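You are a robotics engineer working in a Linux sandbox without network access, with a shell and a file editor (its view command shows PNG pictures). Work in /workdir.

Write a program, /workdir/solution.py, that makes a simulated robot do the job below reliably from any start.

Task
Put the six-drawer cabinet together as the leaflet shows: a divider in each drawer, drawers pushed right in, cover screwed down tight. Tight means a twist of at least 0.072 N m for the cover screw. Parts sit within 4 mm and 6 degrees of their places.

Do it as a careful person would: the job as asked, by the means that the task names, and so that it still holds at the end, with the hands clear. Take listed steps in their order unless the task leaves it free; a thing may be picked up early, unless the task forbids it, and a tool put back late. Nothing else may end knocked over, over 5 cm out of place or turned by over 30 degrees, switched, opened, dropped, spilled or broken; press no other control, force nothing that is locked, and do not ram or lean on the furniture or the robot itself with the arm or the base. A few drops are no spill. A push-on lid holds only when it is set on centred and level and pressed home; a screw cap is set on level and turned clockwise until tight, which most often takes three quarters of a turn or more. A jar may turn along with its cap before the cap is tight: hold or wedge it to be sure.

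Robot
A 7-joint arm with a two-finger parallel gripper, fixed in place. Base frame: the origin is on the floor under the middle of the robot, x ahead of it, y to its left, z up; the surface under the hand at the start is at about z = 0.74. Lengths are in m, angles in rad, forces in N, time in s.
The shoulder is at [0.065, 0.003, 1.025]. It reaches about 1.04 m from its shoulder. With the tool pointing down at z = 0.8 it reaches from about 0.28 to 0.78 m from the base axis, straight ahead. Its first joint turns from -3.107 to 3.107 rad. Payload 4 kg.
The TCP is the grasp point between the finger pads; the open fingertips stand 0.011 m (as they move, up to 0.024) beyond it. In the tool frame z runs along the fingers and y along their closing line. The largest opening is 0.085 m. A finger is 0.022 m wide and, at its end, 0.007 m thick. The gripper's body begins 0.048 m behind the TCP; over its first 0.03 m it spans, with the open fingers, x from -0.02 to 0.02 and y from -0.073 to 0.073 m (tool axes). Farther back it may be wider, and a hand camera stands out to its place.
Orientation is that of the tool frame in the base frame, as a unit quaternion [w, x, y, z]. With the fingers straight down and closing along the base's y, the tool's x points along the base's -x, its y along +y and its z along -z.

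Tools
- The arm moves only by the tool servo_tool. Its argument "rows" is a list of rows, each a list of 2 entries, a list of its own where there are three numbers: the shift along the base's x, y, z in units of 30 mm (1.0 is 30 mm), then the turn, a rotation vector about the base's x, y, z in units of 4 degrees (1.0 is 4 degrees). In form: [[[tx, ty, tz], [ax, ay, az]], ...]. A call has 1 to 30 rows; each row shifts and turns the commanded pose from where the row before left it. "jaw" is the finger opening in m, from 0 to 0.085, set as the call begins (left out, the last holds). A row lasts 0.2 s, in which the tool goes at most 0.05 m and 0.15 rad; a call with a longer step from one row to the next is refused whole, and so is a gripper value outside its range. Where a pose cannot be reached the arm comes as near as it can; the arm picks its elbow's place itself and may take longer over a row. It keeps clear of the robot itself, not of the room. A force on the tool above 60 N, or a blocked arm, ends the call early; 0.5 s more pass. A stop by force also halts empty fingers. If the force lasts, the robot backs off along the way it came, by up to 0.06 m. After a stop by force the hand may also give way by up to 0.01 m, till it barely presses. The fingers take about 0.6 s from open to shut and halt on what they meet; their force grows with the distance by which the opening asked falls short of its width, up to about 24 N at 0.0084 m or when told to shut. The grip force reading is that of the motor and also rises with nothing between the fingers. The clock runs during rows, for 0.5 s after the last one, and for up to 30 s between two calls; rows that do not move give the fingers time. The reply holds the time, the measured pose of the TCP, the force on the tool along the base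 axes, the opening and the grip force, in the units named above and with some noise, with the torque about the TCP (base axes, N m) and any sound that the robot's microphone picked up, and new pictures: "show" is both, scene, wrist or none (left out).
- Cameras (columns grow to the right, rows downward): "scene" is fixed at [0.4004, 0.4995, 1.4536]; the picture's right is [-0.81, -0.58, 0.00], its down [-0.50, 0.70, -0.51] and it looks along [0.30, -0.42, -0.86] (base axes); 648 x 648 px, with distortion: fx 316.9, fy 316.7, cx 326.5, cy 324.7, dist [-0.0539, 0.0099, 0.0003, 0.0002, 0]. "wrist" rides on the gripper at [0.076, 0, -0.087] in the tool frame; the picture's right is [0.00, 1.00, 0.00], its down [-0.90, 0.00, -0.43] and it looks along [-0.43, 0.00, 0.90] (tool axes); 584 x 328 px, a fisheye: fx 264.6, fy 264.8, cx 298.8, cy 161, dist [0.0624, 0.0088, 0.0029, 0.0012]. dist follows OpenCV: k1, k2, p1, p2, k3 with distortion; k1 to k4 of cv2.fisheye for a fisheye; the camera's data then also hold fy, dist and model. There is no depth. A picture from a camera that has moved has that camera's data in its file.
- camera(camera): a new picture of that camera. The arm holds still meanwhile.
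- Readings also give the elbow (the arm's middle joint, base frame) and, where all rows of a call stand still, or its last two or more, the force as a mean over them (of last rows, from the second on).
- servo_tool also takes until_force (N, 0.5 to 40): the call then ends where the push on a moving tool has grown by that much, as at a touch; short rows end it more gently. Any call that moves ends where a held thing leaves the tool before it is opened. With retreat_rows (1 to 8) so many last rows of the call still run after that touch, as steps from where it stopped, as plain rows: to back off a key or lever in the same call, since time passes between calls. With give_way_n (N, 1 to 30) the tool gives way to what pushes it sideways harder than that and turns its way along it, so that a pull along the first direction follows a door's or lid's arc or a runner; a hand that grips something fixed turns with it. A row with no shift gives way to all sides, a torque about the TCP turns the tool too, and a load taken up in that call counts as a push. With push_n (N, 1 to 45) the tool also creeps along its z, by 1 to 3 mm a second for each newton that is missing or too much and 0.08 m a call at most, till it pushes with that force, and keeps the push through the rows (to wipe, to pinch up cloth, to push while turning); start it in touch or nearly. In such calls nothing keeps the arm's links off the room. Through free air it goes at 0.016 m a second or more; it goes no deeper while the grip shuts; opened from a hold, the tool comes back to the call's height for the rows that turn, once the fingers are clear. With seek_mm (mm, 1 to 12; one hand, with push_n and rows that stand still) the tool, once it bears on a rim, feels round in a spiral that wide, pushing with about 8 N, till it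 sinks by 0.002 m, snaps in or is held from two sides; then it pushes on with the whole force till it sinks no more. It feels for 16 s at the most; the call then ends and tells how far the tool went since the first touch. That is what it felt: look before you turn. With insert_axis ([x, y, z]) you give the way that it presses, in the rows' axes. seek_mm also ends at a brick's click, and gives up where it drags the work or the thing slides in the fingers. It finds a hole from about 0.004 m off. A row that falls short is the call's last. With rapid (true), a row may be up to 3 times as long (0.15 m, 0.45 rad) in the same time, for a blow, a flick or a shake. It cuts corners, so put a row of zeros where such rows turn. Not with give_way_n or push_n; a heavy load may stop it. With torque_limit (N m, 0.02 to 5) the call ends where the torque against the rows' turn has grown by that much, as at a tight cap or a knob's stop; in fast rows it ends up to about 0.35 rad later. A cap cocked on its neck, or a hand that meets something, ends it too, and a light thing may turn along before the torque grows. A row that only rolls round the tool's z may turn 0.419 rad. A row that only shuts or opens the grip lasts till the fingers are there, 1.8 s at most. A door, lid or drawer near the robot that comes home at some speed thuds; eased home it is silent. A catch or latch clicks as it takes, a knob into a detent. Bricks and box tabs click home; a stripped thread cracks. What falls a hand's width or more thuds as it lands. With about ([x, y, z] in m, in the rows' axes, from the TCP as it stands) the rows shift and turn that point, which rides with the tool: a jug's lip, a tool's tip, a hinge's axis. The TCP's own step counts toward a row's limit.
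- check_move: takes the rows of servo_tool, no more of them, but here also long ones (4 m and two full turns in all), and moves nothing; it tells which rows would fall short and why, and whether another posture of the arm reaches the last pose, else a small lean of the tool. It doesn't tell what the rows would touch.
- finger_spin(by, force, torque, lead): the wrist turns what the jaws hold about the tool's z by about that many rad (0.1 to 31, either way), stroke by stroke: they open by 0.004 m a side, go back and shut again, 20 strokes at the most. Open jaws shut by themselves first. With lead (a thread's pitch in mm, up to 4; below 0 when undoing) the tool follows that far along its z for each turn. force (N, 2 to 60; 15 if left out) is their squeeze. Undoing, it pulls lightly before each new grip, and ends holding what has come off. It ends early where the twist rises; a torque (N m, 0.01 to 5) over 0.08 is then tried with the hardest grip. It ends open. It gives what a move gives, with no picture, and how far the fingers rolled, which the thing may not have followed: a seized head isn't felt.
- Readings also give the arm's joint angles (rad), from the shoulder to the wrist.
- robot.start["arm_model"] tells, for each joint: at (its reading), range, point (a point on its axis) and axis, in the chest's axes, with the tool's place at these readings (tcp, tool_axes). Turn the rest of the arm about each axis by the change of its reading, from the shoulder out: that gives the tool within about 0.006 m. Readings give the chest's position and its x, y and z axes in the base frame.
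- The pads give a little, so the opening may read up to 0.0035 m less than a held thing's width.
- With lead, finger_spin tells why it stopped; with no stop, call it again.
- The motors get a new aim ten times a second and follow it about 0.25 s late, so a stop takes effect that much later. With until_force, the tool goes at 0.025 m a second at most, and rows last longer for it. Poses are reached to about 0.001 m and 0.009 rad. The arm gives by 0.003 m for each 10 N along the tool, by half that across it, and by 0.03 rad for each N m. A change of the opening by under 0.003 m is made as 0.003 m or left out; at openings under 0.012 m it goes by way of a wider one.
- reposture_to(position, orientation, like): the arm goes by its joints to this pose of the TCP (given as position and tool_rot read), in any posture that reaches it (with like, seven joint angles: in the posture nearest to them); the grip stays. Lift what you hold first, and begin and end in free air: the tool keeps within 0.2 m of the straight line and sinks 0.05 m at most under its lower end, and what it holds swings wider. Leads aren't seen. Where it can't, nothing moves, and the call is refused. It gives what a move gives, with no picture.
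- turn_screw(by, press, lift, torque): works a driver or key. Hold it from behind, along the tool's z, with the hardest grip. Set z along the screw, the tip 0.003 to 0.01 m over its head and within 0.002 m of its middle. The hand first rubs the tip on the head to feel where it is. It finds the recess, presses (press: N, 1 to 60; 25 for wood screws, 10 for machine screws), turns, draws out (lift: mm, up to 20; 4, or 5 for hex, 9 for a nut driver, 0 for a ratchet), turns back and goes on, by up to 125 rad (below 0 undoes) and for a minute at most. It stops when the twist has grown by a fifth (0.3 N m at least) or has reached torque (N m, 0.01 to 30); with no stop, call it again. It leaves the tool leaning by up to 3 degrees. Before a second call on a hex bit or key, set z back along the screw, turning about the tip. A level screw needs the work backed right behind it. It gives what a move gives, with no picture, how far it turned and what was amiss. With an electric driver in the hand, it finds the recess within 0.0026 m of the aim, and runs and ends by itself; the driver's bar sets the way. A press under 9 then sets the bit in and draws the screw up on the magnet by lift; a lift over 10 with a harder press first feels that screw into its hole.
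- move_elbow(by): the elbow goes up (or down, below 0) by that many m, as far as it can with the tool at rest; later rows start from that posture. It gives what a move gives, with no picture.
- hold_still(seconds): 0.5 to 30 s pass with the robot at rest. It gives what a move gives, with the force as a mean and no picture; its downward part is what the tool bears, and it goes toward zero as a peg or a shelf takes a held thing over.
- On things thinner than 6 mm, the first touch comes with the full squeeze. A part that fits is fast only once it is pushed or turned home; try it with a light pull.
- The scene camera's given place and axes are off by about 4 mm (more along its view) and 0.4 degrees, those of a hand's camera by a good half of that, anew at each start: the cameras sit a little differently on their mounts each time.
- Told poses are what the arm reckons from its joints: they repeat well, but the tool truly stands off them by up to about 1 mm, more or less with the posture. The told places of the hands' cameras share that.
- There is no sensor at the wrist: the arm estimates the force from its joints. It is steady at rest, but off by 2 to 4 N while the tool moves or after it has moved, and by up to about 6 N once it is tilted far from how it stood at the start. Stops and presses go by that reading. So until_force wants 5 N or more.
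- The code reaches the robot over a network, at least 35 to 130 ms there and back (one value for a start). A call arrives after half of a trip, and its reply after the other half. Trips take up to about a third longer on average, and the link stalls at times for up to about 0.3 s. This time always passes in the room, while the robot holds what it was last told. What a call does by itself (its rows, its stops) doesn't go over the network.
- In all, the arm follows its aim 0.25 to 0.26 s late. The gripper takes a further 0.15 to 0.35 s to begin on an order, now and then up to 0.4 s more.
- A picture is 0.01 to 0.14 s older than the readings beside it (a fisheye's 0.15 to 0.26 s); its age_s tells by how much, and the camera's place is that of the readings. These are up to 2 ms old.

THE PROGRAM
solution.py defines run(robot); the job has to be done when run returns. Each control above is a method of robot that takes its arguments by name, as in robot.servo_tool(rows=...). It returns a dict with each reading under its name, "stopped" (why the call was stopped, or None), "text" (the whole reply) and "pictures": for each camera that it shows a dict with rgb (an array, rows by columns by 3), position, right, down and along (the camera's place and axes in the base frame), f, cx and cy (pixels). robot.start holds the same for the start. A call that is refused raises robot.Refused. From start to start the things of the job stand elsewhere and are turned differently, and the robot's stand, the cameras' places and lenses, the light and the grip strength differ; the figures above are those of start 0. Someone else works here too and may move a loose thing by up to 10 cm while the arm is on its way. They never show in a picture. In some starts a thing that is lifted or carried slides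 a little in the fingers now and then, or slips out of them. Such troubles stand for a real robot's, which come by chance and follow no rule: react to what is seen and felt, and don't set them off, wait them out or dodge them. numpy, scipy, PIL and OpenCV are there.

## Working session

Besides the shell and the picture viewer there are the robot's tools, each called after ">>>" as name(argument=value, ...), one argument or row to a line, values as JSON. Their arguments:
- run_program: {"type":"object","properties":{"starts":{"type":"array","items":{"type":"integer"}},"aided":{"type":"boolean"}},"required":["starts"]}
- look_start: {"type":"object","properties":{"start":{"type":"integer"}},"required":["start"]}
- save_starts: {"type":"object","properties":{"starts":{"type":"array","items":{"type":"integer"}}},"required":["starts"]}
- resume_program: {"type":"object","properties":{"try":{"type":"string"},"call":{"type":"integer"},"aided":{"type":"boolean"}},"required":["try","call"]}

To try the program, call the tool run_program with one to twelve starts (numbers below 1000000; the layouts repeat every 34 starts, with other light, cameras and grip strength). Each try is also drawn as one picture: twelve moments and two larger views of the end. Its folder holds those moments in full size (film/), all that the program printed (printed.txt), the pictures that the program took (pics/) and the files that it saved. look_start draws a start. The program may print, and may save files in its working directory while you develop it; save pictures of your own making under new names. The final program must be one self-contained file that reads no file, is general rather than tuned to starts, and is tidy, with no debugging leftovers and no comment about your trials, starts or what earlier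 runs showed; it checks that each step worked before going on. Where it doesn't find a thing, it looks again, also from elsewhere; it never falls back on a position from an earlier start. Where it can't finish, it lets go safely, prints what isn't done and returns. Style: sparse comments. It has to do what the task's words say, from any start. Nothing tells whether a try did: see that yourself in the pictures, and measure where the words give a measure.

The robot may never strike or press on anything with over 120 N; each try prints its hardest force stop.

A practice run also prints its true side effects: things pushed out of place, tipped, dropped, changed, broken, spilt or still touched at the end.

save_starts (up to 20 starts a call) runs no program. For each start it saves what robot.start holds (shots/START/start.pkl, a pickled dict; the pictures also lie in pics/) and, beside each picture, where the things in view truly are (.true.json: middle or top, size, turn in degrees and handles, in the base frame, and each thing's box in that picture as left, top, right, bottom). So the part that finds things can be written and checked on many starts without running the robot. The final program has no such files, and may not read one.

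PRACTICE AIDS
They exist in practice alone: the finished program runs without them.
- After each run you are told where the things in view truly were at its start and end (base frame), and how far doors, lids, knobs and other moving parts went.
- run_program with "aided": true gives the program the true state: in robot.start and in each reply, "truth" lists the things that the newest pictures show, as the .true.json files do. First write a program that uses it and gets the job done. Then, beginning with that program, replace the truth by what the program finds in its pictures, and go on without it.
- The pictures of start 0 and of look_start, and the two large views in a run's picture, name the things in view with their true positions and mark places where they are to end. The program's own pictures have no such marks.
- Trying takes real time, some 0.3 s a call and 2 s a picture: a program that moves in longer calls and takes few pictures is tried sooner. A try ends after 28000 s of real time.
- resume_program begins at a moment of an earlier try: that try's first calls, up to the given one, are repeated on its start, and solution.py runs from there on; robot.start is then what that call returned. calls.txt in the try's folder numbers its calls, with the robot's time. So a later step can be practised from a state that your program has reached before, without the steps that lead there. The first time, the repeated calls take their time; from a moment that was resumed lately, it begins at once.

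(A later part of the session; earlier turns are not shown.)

View /workdir/v/m_wrist_0.png

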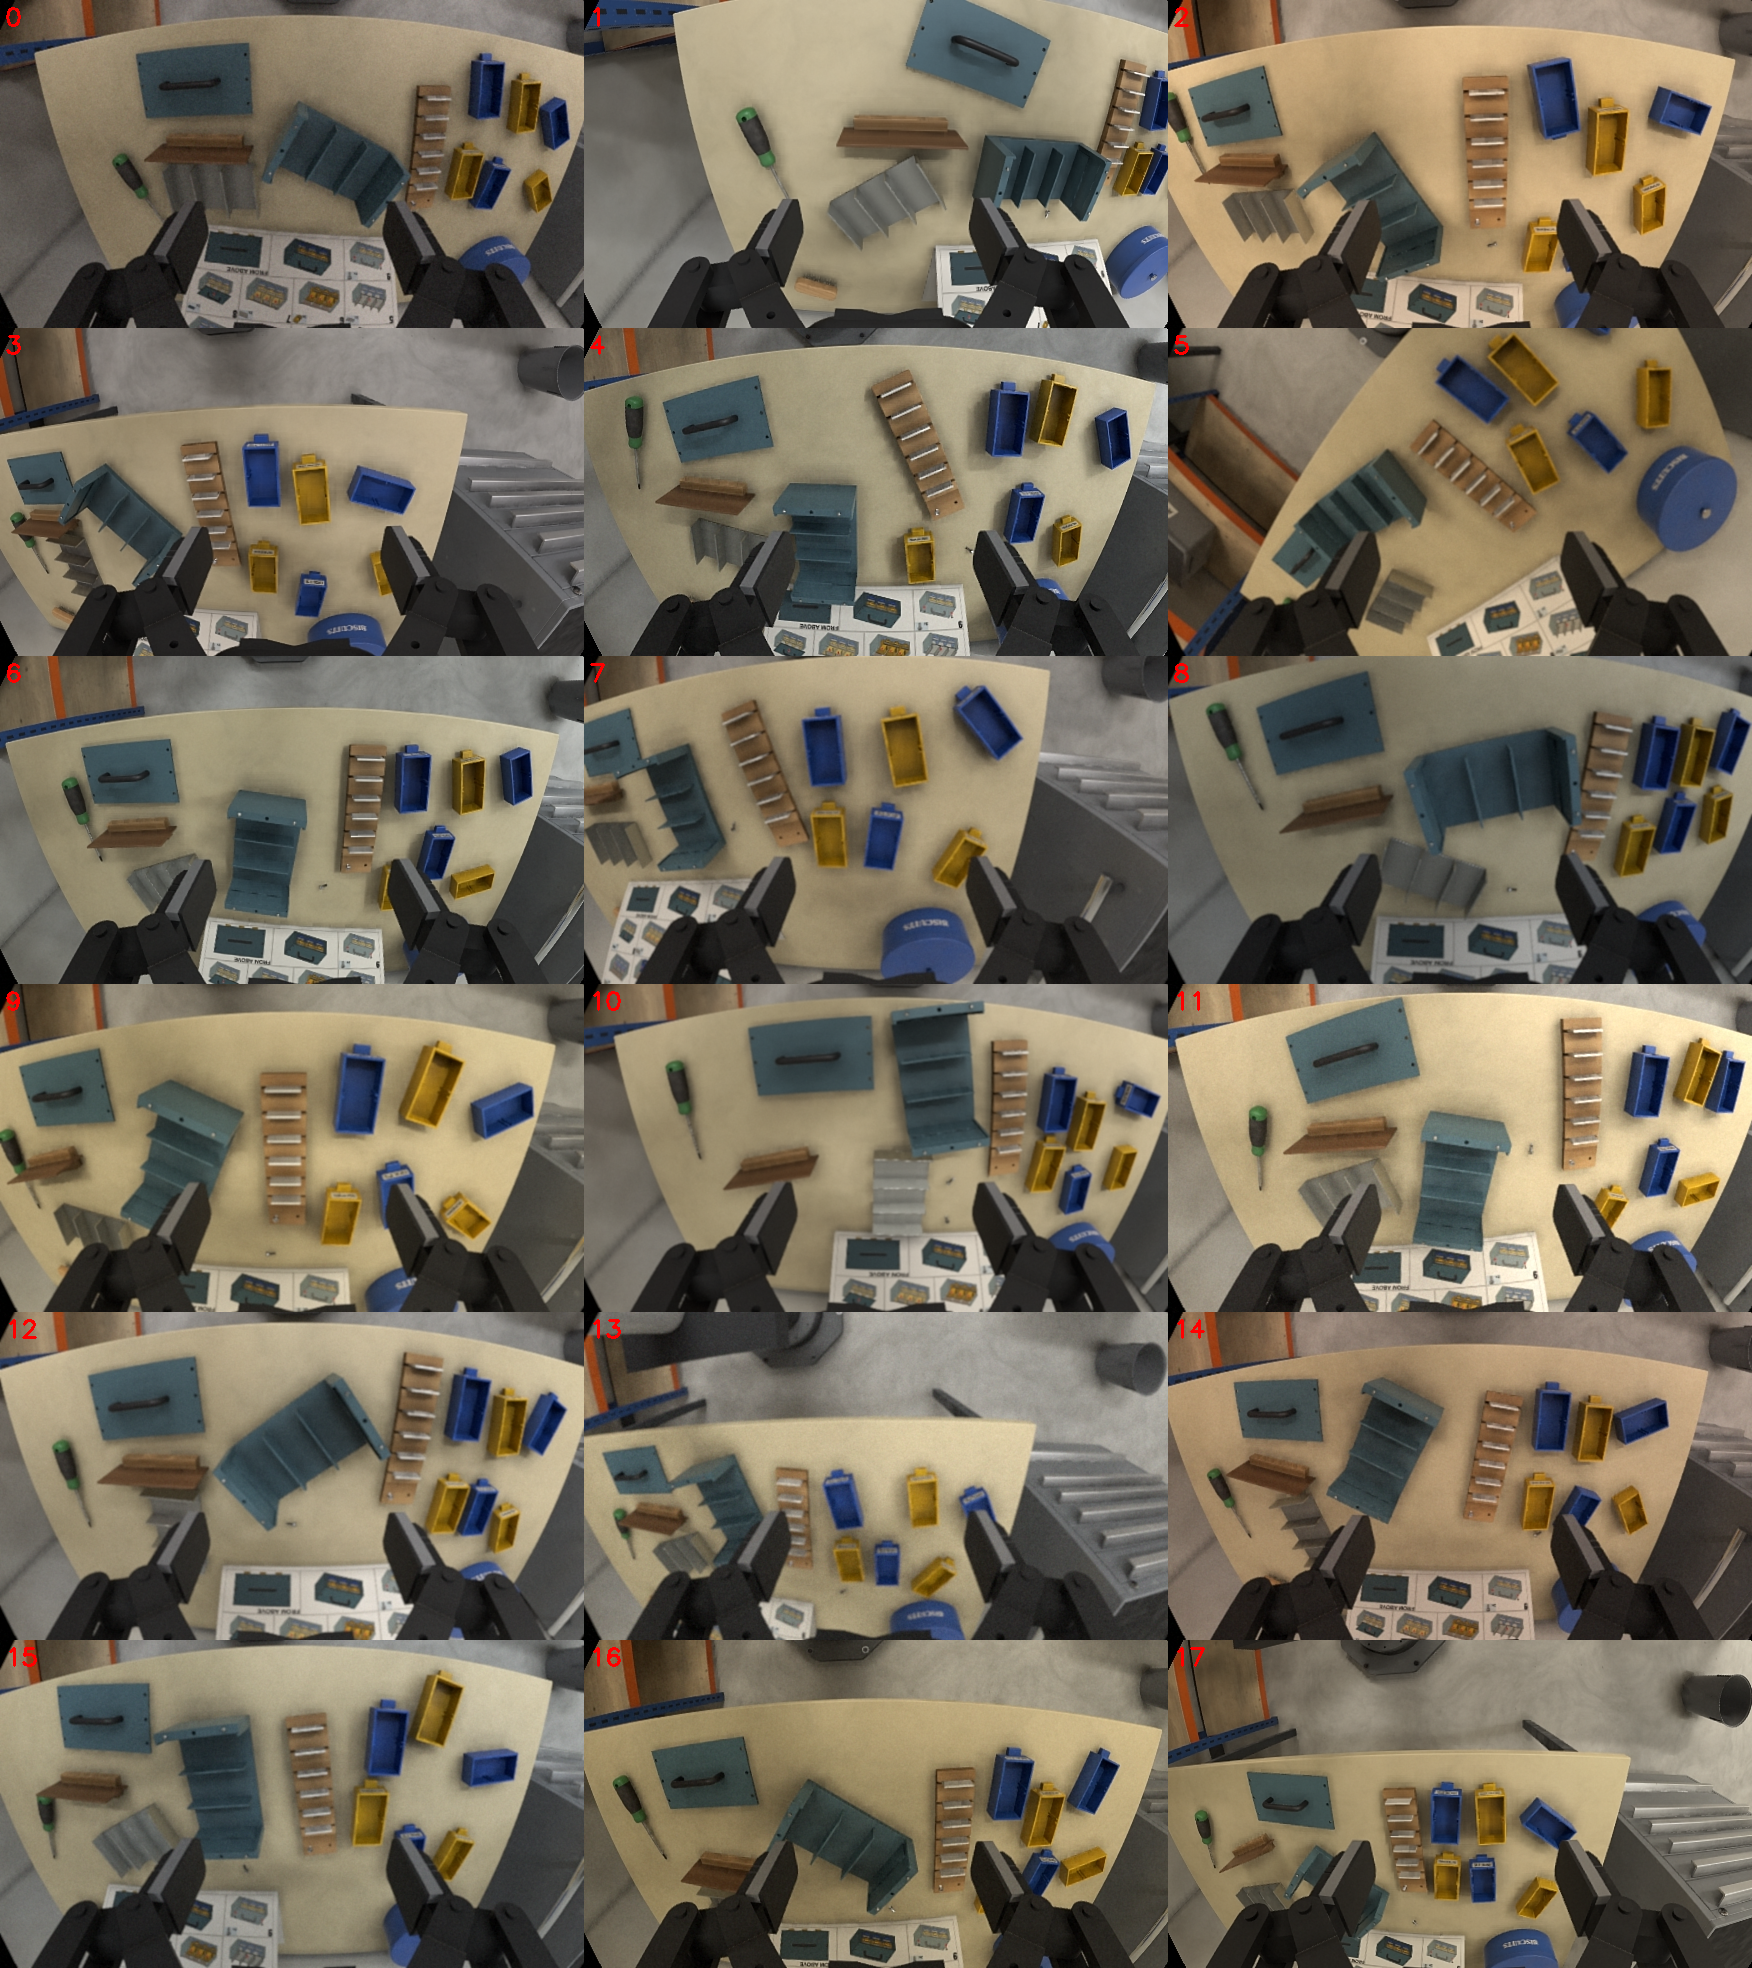

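```bash
cd /workdir; cat > dev/base.py <<'E'
import numpy as np, cv2, pickle
from scipy.spatial.transform import Rotation as Rot

def q2R(q):
    return Rot.from_quat([q[1], q[2], q[3], q[0]]).as_matrix()
def R2q(R):
    x, y, z, w = Rot.from_matrix(R).as_quat()
    return [w, x, y, z]
def Rz(a):
    c, s = np.cos(a), np.sin(a)
    return np.array([[c, -s, 0], [s, c, 0], [0, 0, 1.]])
def Ry(a):
    c, s = np.cos(a), np.sin(a)
    return np.array([[c, 0, s], [0, 1, 0], [-s, 0, c]])
def Rx(a):
    c, s = np.cos(a), np.sin(a)
    return np.array([[1, 0, 0], [0, c, -s], [0, s, c]])
DOWN = np.diag([-1., 1, -1])
CAM_P = np.array([0.076, 0, -0.087])
CAM_TILT = np.arctan2(0.43, 0.903)

class Arm:
    def __init__(s, robot):
        s.r = robot; s.last = robot.start
        s.p = np.array(robot.start['position']); s.R = q2R(robot.start['tool_rot'])
        s.n = 0
    def go(s, p, R=None, step=0.04, turn=0.13, **kw):
        R = s.R if R is None else R
        p = np.array(p, float)
        d = p - s.p; w = Rot.from_matrix(R @ s.R.T).as_rotvec()
        n = max(1, int(np.ceil(max(np.linalg.norm(d) / step, np.linalg.norm(w) / turn))))
        row = [list(d / n / 0.03), list(np.degrees(w) / n / 4)]
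        while n > 0:
            k = min(n, 30); n -= k
            s.last = s.r.servo_tool(rows=[row] * k, **kw)
        s.p, s.R = p, R
        print('go', np.round(p, 4), '->', s.last['position'], s.last['stopped'], s.last['joint angles'], s.last['force'])
        return s.last
    def look_from(s, cam, target, yaw=0):
        cam = np.array(cam, float); d = np.array(target) - cam
        h = np.hypot(d[0], d[1])
        if h > 1e-4: yaw = np.arctan2(d[1], d[0])
        pitch = np.arctan2(h, -d[2])
        R = Rz(yaw) @ Ry(-(pitch - CAM_TILT)) @ DOWN
        return s.go(cam - R @ CAM_P, R)
    def snap(s, name, cam='wrist'):
        r = s.r.camera(camera=cam)
        pic = r['pictures'][cam]
        d = {k: v for k, v in r.items() if k != 'pictures'}
        pickle.dump(dict(pic=pic, reading=d), open(name + '.pkl', 'wb'))
        return pic
E
cat > dev/e1.py <<'E'
def run(robot):
    a = Arm(robot)
    print(robot.start.get('truth'))
    a.look_from([0.55,0.02,1.10],[0.84,0.02,0.87]); a.snap('l0')
    print(a.last['text'])
    a.look_from([0.62,0.02,1.05],[0.84,0.02,0.87]); a.snap('l1')
    for i,(p) in enumerate([[0.574,0.001,0.79],[0.552,-0.225,0.78],[0.439,-0.235,0.76],[0.55,0.18,0.75],[0.55,0.40,0.75]]):
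        a.look_from([p[0]-0.06,p[1],1.02],p); a.snap('p%d'%i)
E
cat dev/base.py dev/e1.py > solution.py
cat > dev/cam.py <<'E'
import numpy as np, cv2
def project(pic,P):
    P=np.atleast_2d(P)-pic['position']
    X=np.stack([P@pic['right'],P@pic['down'],P@pic['along']],-1)
    K=np.array([[pic['f'],0,pic['cx']],[0,pic['fy'],pic['cy']],[0,0,1]])
    d=np.array(pic['dist'],float)
    if pic['model']=='fisheye':
        r=np.hypot(X[...,0],X[...,1])+1e-12; th=np.arctan2(r,X[...,2]); t2=th*th
        s=th*(1+t2*(d[0]+t2*(d[1]+t2*(d[2]+t2*d[3]))))/r
        return np.stack([X[...,0]*s*K[0,0]+K[0,2],X[...,1]*s*K[1,1]+K[1,2]],-1)
    x=X[...,0]/X[...,2];y=X[...,1]/X[...,2];r2=x*x+y*y
    k=1+r2*(d[0]+r2*(d[1]+r2*d[4]))
    return np.stack([(x*k+2*d[2]*x*y+d[3]*(r2+2*x*x))*K[0,0]+K[0,2],(y*k+d[2]*(r2+2*y*y)+2*d[3]*x*y)*K[1,1]+K[1,2]],-1)
def ray(pic,uv):
    K=np.array([[pic['f'],0,pic['cx']],[0,pic['fy'],pic['cy']],[0,0,1]])
    uv=np.array(uv,float).reshape(-1,1,2); d=np.array(pic['dist'],float)
    n=(cv2.fisheye.undistortPoints(uv,K,d) if pic['model']=='fisheye' else cv2.undistortPoints(uv,K,d)).reshape(-1,2)
    v=n[:,:1]*pic['right']+n[:,1:]*pic['down']+pic['along']
    return v/np.linalg.norm(v,axis=1,keepdims=True)
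def onz(pic,uv,z):
    v=ray(pic,uv); return pic['position']+v*((z-pic['position'][2])/v[:,2:])
def tri(obs):
    A=np.zeros((3,3));b=np.zeros(3)
    for pic,uv in obs:
        v=ray(pic,uv)[0];M=np.eye(3)-np.outer(v,v);A+=M;b+=M@pic['position']
    return np.linalg.solve(A,b)
E
cd dev; python3 -c "
from cam import *
import pickle
d=pickle.load(open('../shots/0/start.pkl','rb'))
s=d['pictures']['scene'];w=d['pictures']['wrist']
print(onz(s,[[290,299],[382,232]],0.745)); print(onz(s,[[232,195],[352,125]],0.95));print(onz(s,[[232,195],[352,125]],0.98))
"
```

```text
[[ 0.77799404  0.14553325  0.745     ]
 [ 0.70615336 -0.22948508  0.745     ]]
[[ 0.99018418  0.08406392  0.95      ]
 [ 0.93296419 -0.37684236  0.95      ]]
[[ 0.95505009  0.1088119   0.98      ]
 [ 0.90123876 -0.32463769  0.98      ]]
```

```bash
cd /workdir; cat > dev/e1.py <<'E'
def run(robot):
    a = Arm(robot)
    print(robot.start.get('truth'))
    a.look_from([0.52,0.0,1.10],[0.81,-0.04,0.85]); a.snap('l0')
    print(a.last['text'])
    a.look_from([0.62,0.0,1.04],[0.81,-0.03,0.83]); a.snap('l1')
    a.look_from([0.60,0.0,1.15],[0.70,0.0,0.83])
    for i,(p) in enumerate([[0.574,0.001,0.79],[0.552,-0.225,0.78],[0.439,-0.235,0.76],[0.55,0.18,0.75],[0.55,0.40,0.75]]):
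        a.look_from([p[0]-0.06,p[1],1.02],p); a.snap('p%d'%i)
E
cat dev/base.py dev/e1.py > solution.py
```

```text
(no output)
```

>>> run_program(
  starts=[0],
  aided=true,
)

```text
start 0: the program ran to its end; ended at 18 s after 15 calls; force stops 0; side effects: none; picture: runs/004_start0/film.png
truly, at the start (base frame, m): cabinet frame middle [0.574, 0.001, 0.786], turned -119.0 degrees; cabinet back panel middle [0.552, -0.225, 0.78], turned -92.0 degrees; cabinet shelf middle [0.641, -0.222, 0.758], turned -89.0 degrees; blue plastic drawer middle [0.432, 0.274, 0.756], turned -82.0 degrees; white divider middle [0.461, 0.172, 0.758], turned -86.0 degrees; blue plastic drawer middle [0.498, 0.492, 0.756], turned 124.0 degrees; white divider middle [0.494, 0.175, 0.758], turned -86.0 degrees; blue plastic drawer middle [0.632, 0.348, 0.756], turned -98.0 degrees; white divider middle [0.528, 0.177, 0.758], turned -86.0 degrees; yellow plastic drawer middle [0.456, 0.377, 0.756], turned -81.0 degrees; white divider middle [0.562, 0.179, 0.758], turned -86.0 degrees; yellow plastic drawer middle [0.602, 0.269, 0.756], turned -88.0 degrees; white divider middle [0.596, 0.182, 0.758], turned -86.0 degrees; yellow plastic drawer middle [0.668, 0.521, 0.756], turned 130.0 degrees; white divider middle [0.63, 0.184, 0.758], turned -86.0 degrees; cabinet cover middle [0.439, -0.235, 0.762], turned -90.0 degrees
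truly, at the end (base frame, m): cabinet frame middle [0.574, 0.001, 0.786], turned -119.0 degrees; cabinet back panel middle [0.552, -0.225, 0.78], turned -92.0 degrees; cabinet shelf middle [0.641, -0.222, 0.758], turned -89.0 degrees; blue plastic drawer middle [0.432, 0.274, 0.756], turned -82.0 degrees; white divider middle [0.461, 0.172, 0.758], turned -86.0 degrees; blue plastic drawer middle [0.498, 0.492, 0.756], turned 124.0 degrees; white divider middle [0.494, 0.175, 0.758], turned -86.0 degrees; blue plastic drawer middle [0.632, 0.348, 0.756], turned -98.0 degrees; white divider middle [0.528, 0.177, 0.758], turned -86.0 degrees; yellow plastic drawer middle [0.456, 0.377, 0.756], turned -81.0 degrees; white divider middle [0.562, 0.179, 0.758], turned -86.0 degrees; yellow plastic drawer middle [0.602, 0.269, 0.756], turned -88.0 degrees; white divider middle [0.596, 0.182, 0.758], turned -86.0 degrees; yellow plastic drawer middle [0.668, 0.521, 0.756], turned 130.0 degrees; white divider middle [0.63, 0.184, 0.758], turned -86.0 degrees; cabinet cover middle [0.439, -0.235, 0.762], turned -90.0 degrees
72]}, {'name': 'yellow plastic drawer', 'centre': [0.456, 0.377, 0.756], 'size': [0.052, 0.113, 0.032], 'yaw': -81.0, 'tilt': 0, 'foot_top_z': [0.74, 0.772]}, {'name': 'white divider', 'centre': [0.562, 0.179, 0.758], 'size': [0.045, 0.003, 0.027], 'yaw': -86.0, 'tilt': 0, 'foot_top_z': [0.745, 0.772]}, {'name': 'yellow plastic drawer', 'centre': [0.602, 0.269, 0.756], 'size': [0.052, 0.113, 0.032], 'yaw': -88.0, 'tilt': 0, 'foot_top_z': [0.74, 0.772]}, {'name': 'white divider', 'centre': [0.596, 0.182, 0.758], 'size': [0.045, 0.003, 0.027], 'yaw': -86.0, 'tilt': 0, 'foot_top_z': [0.745, 0.772]}, {'name': 'yellow plastic drawer', 'centre': [0.668, 0.521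, 0.756], 'size': [0.052, 0.113, 0.032], 'yaw': 130.0, 'tilt': 0, 'foot_top_z': [0.74, 0.772]}, {'name': 'white divider', 'centre': [0.63, 0.184, 0.758], 'size': [0.045, 0.003, 0.027], 'yaw': -86.0, 'tilt': 0, 'foot_top_z': [0.745, 0.772]}, {'name': 'cabinet cover', 'centre': [0.439, -0.235, 0.762], 'size': [0.2, 0.116, 0.044], 'yaw': -90.0, 'tilt': 0, 'foot_top_z': [0.74, 0.784]}]
go [ 0.6239 -0.0143  1.0515] -> [0.624, -0.0142, 1.0507] None [2.313, -0.799, 1.564, 1.548, 1.119, 1.325, 2.244] [-1.2, -0.1, -0.8]
time: 1.6
position: [0.624, -0.0142, 1.0507]
tool_rot: [0.206, 0.064, 0.976, -0.013]
force: [-1.2, -0.1, -0.8]
torque: [-0.17, -0.05, -0.17]
width: 0.0851
grasp_force: 0.0
joint angles: [2.313, -0.799, 1.564, 1.548, 1.119, 1.325, 2.244]
elbow: [0.2689, -0.2109, 1.3231]
joints allow a turn about the tool's z of: [5.934, -0.873]
chest position: [0.0, -0.0001, 1.0249]
chest axes: [[1.0, 0.0, 0.0], [0.0, 1.0, 0.0], [0.0, 0.0, 1.0]]
go [ 0.7169 -0.0153  0.9791] -> [0.7167, -0.0148, 0.9799] None [2.585, -1.018, 1.756, 1.169, 1.189, 1.414, 2.403] [0.3, -1.5, 0.1]
go [0.663  0.     1.0531] -> [0.6629, 0.0007, 1.052] None [2.993, -1.011, 2.295, 0.326, 0.716, 2.039, 3.028] [0.1, -0.5, 1.0]
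go [0.5723 0.001  0.9203] -> [0.5723, 0.0009, 0.9196] None [2.656, -0.904, 2.162, 1.251, 0.649, 1.517, 2.698] [0.9, 0.2, 2.2]
go [ 0.5493 -0.225   0.9197] -> [0.5497, -0.2238, 0.9199] None [2.279, -1.0, 2.042, 1.14, 0.84, 1.648, 3.053] [1.1, 1.5, 1.1]
go [ 0.4344 -0.235   0.9186] -> [0.4349, -0.2339, 0.918] None [1.965, -0.944, 1.829, 1.552, 0.878, 1.588, 2.927] [-0.3, 0.3, 0.8]
go [0.5446 0.18   0.9182] -> [0.5445, 0.1809, 0.9182] None [2.943, -1.018, 1.962, 1.204, 0.749, 1.607, 2.295] [0.8, 0.0, 0.5]
go [0.5446 0.4    0.9182] -> [0.5455, 0.2462, 0.9187] None [3.061, -1.243, 1.573, 1.079, 1.075, 1.836, 2.08] [0.5, 0.5, 1.2]
```

```bash
cd /workdir; ls -R runs/004_start0; cat runs/004_start0/calls.txt; cat > dev/up.py <<'E'
import sys,pickle,cv2,numpy as np
# up.py out scale rot files...
out,sc,rot=sys.argv[1],float(sys.argv[2]),int(sys.argv[3])
ims=[]
for f in sys.argv[4:]:
    im=pickle.load(open(f,'rb'))['pic']['rgb'][:,:,::-1] if f.endswith('pkl') else cv2.imread(f)
    if rot: im=im[::-1,::-1]
    ims.append(cv2.resize(im,None,fx=sc,fy=sc,interpolation=cv2.INTER_CUBIC))
cv2.imwrite(out,np.vstack(ims))
E
R=runs/004_start0; python3 dev/up.py v/a.png 3 1 $R/l0.pkl $R/l1.pkl
```

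```text
runs/004_start0:
calls.txt
film
film.png
l0.pkl
l1.pkl
p0.pkl
p1.pkl
p2.pkl
p3.pkl
p4.pkl
pics
printed.txt
solution.py

runs/004_start0/film:
00_0s.png
01_0s.png
02_7s.png
03_7s.png
04_7s.png
05_7s.png
06_13s.png
07_13s.png
08_13s.png
09_13s.png
10_18s.png
11_18s.png

runs/004_start0/pics:
000_scene.json
000_scene.png
000_wrist.json
000_wrist.png
002_wrist.json
002_wrist.png
004_wrist.json
004_wrist.png
008_wrist.json
008_wrist.png
010_wrist.json
010_wrist.png
013_wrist.json
013_wrist.png
015_wrist.json
015_wrist.png
017_wrist.json
017_wrist.png
1 1.6 s servo_tool
2 1.7 s camera
3 3.7 s servo_tool
4 3.8 s camera
5 6.7 s servo_tool
6 8.5 s servo_tool
7 8.6 s camera
8 11.2 s servo_tool
9 11.3 s camera
10 13.3 s servo_tool
11 13.4 s camera
12 16.4 s servo_tool
13 16.6 s camera
14 18.1 s servo_tool
15 18.2 s camera
```

View /workdir/v/a.png

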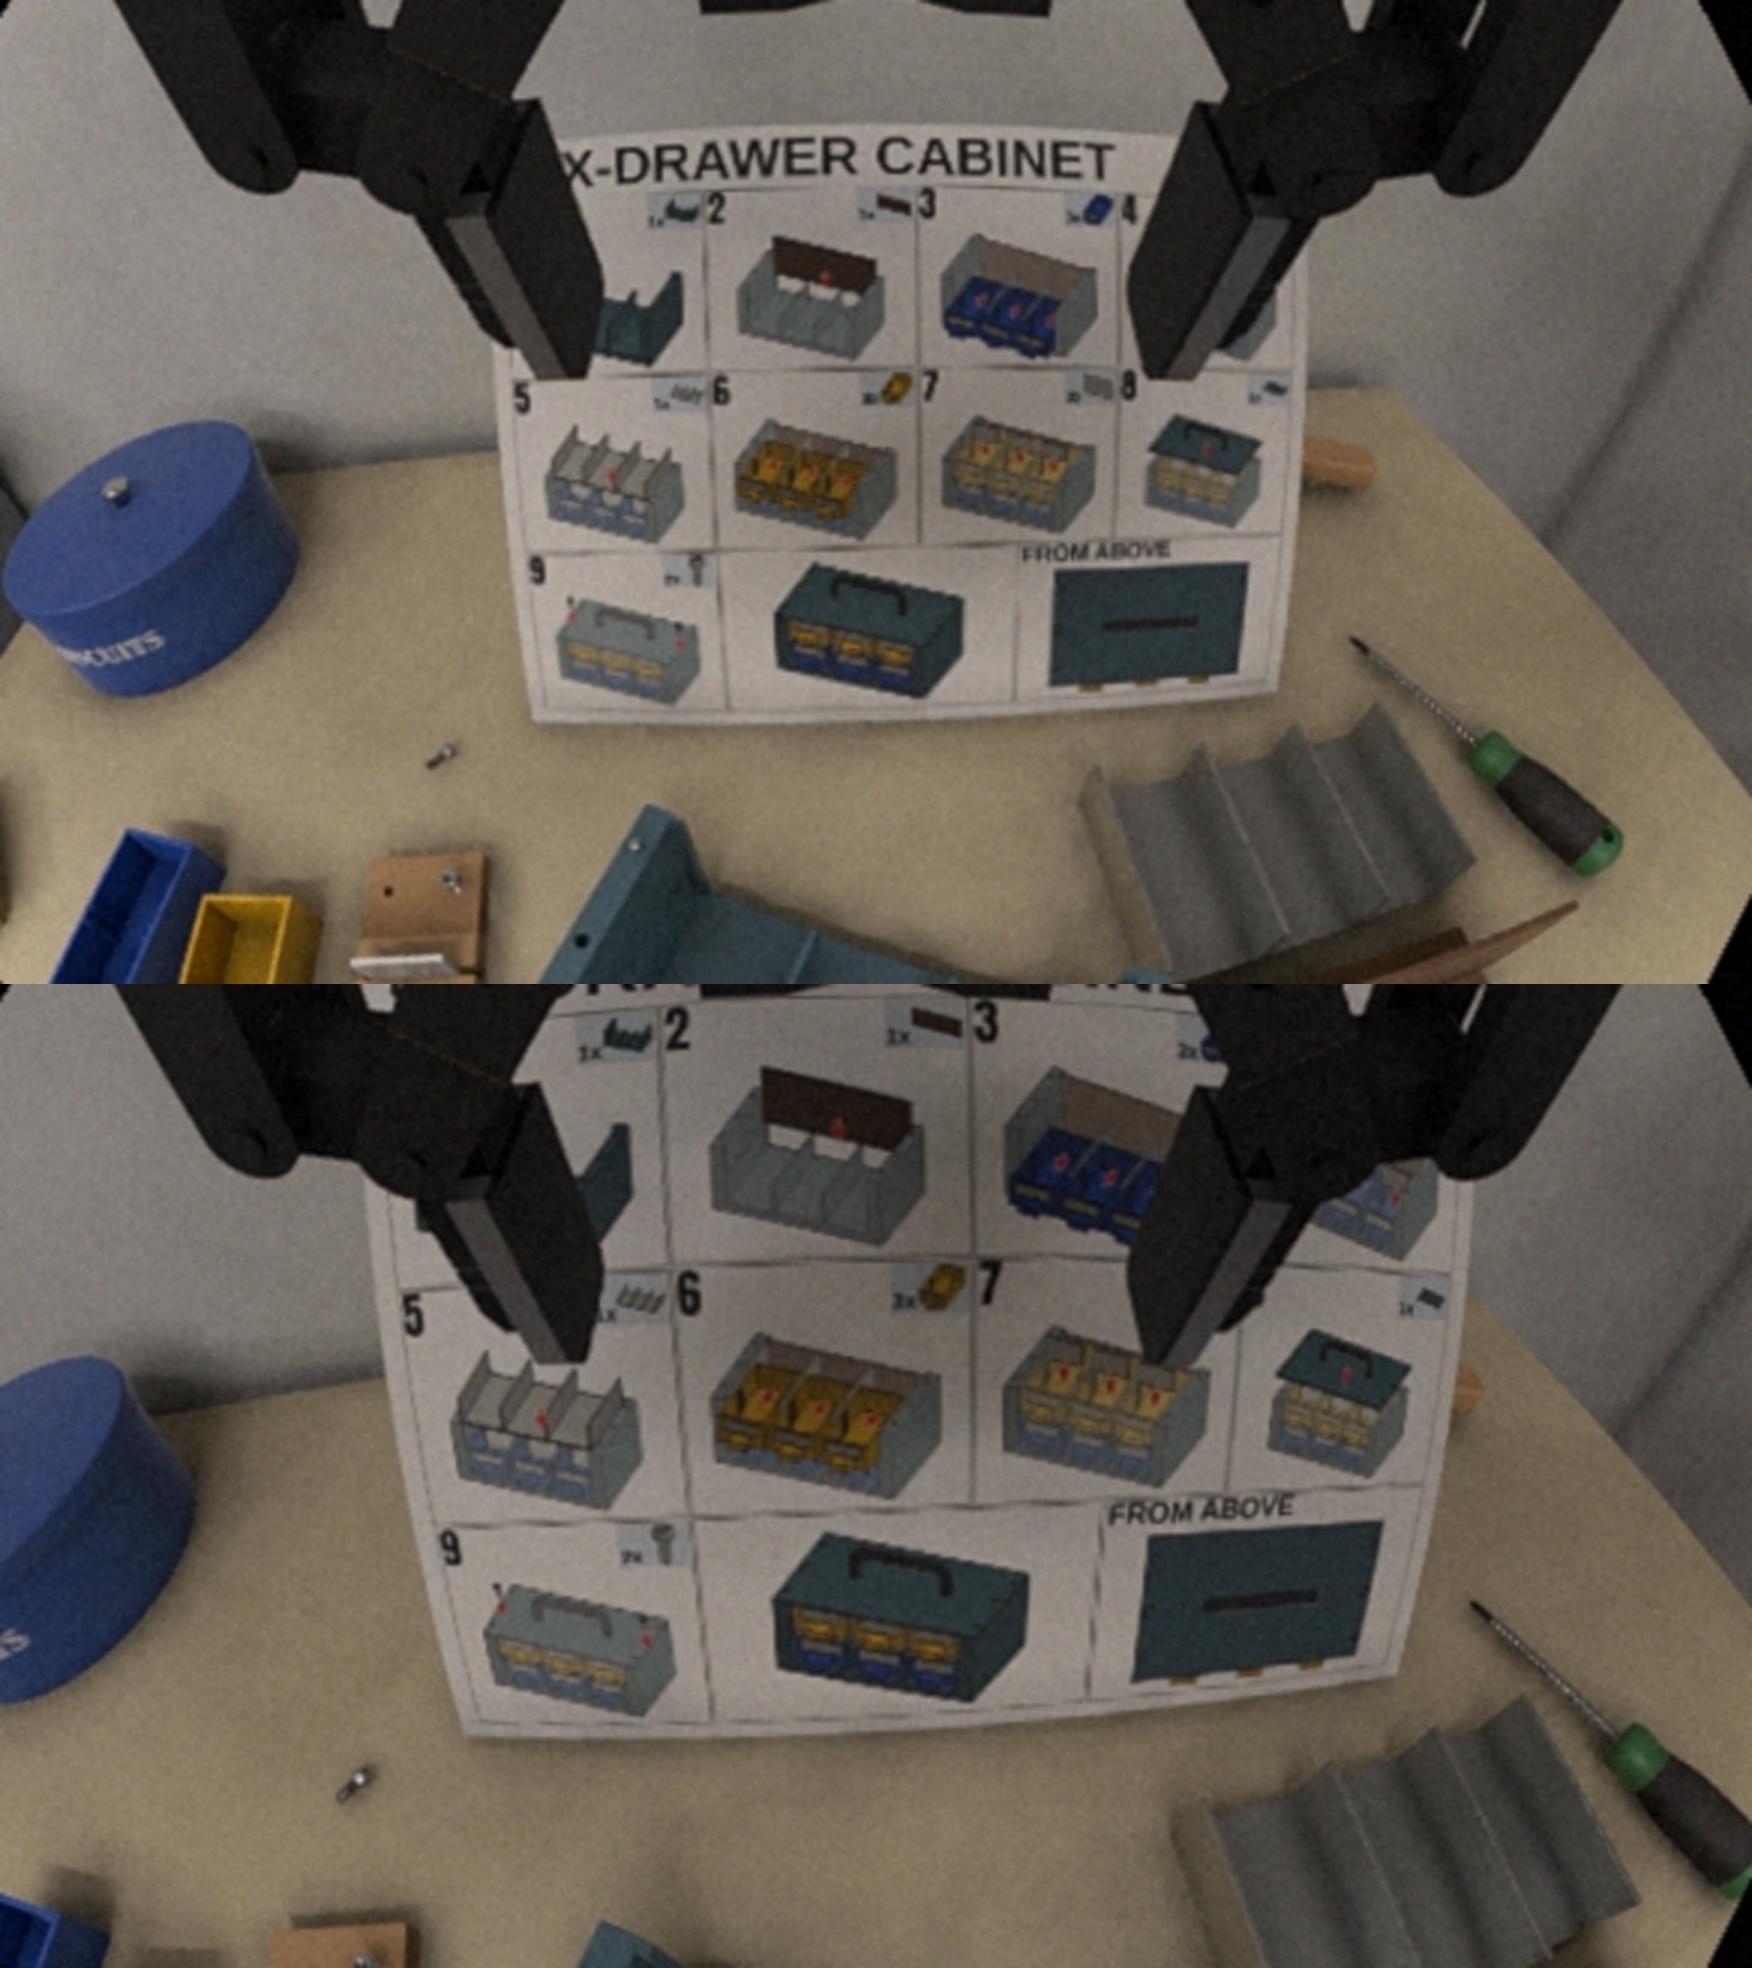

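View /workdir/runs/004_start0/film.png

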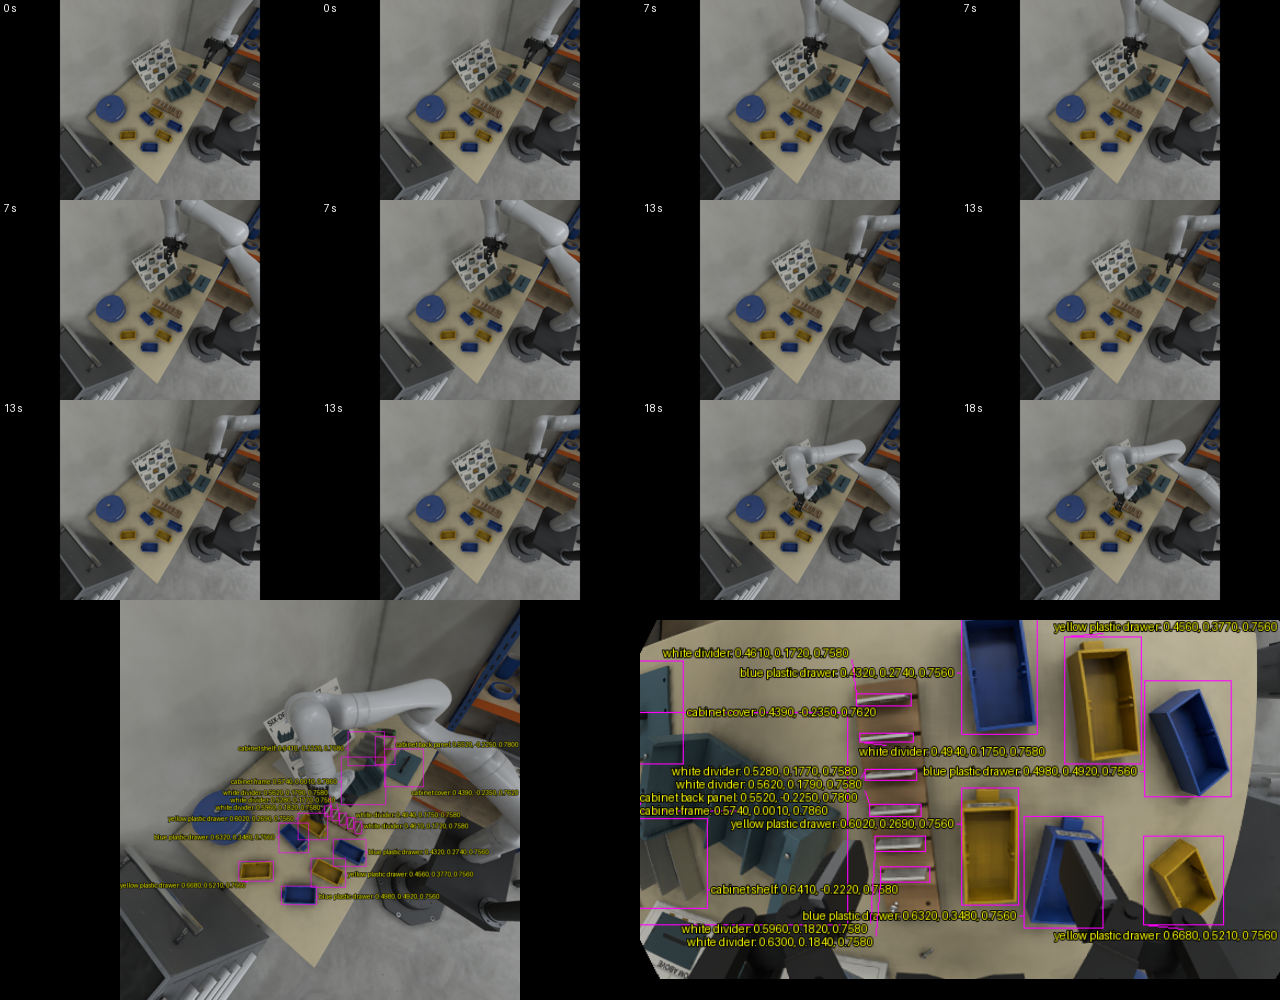

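```bash
cd /workdir; R=runs/004_start0; python3 dev/up.py v/a.png 3 1 $R/p0.pkl $R/p1.pkl;  python3 dev/up.py v/b.png 3 1 $R/p2.pkl $R/p3.pkl; cat $R/printed.txt | head -3 | cut -c1-1500
```

```text
[{'name': 'cabinet frame', 'centre': [0.574, 0.001, 0.786], 'size': [0.2, 0.116, 0.092], 'yaw': -119.0, 'tilt': 0, 'foot_top_z': [0.74, 0.832]}, {'name': 'cabinet back panel', 'centre': [0.552, -0.225, 0.78], 'size': [0.174, 0.004, 0.071], 'yaw': -92.0, 'tilt': 0, 'foot_top_z': [0.745, 0.816]}, {'name': 'cabinet shelf', 'centre': [0.641, -0.222, 0.758], 'size': [0.174, 0.102, 0.037], 'yaw': -89.0, 'tilt': 0, 'foot_top_z': [0.74, 0.777]}, {'name': 'blue plastic drawer', 'centre': [0.432, 0.274, 0.756], 'size': [0.052, 0.113, 0.032], 'yaw': -82.0, 'tilt': 0, 'foot_top_z': [0.74, 0.772]}, {'name': 'white divider', 'centre': [0.461, 0.172, 0.758], 'size': [0.045, 0.003, 0.027], 'yaw': -86.0, 'tilt': 0, 'foot_top_z': [0.745, 0.772]}, {'name': 'blue plastic drawer', 'centre': [0.498, 0.492, 0.756], 'size': [0.052, 0.113, 0.032], 'yaw': 124.0, 'tilt': 0, 'foot_top_z': [0.74, 0.772]}, {'name': 'white divider', 'centre': [0.494, 0.175, 0.758], 'size': [0.045, 0.003, 0.027], 'yaw': -86.0, 'tilt': 0, 'foot_top_z': [0.745, 0.772]}, {'name': 'blue plastic drawer', 'centre': [0.632, 0.348, 0.756], 'size': [0.052, 0.113, 0.032], 'yaw': -98.0, 'tilt': 0, 'foot_top_z': [0.74, 0.772]}, {'name': 'white divider', 'centre': [0.528, 0.177, 0.758], 'size': [0.045, 0.003, 0.027], 'yaw': -86.0, 'tilt': 0, 'foot_top_z': [0.745, 0.772]}, {'name': 'yellow plastic drawer', 'centre': [0.456, 0.377, 0.756], 'size': [0.052, 0.113, 0.032], 'yaw': -81.0, 'tilt': 0, 'foot_top_z': [0.74, 0.772]}, {'name': 'whit
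go [ 0.6239 -0.0143  1.0515] -> [0.624, -0.0142, 1.0507] None [2.313, -0.799, 1.564, 1.548, 1.119, 1.325, 2.244] [-1.2, -0.1, -0.8]
time: 1.6
```

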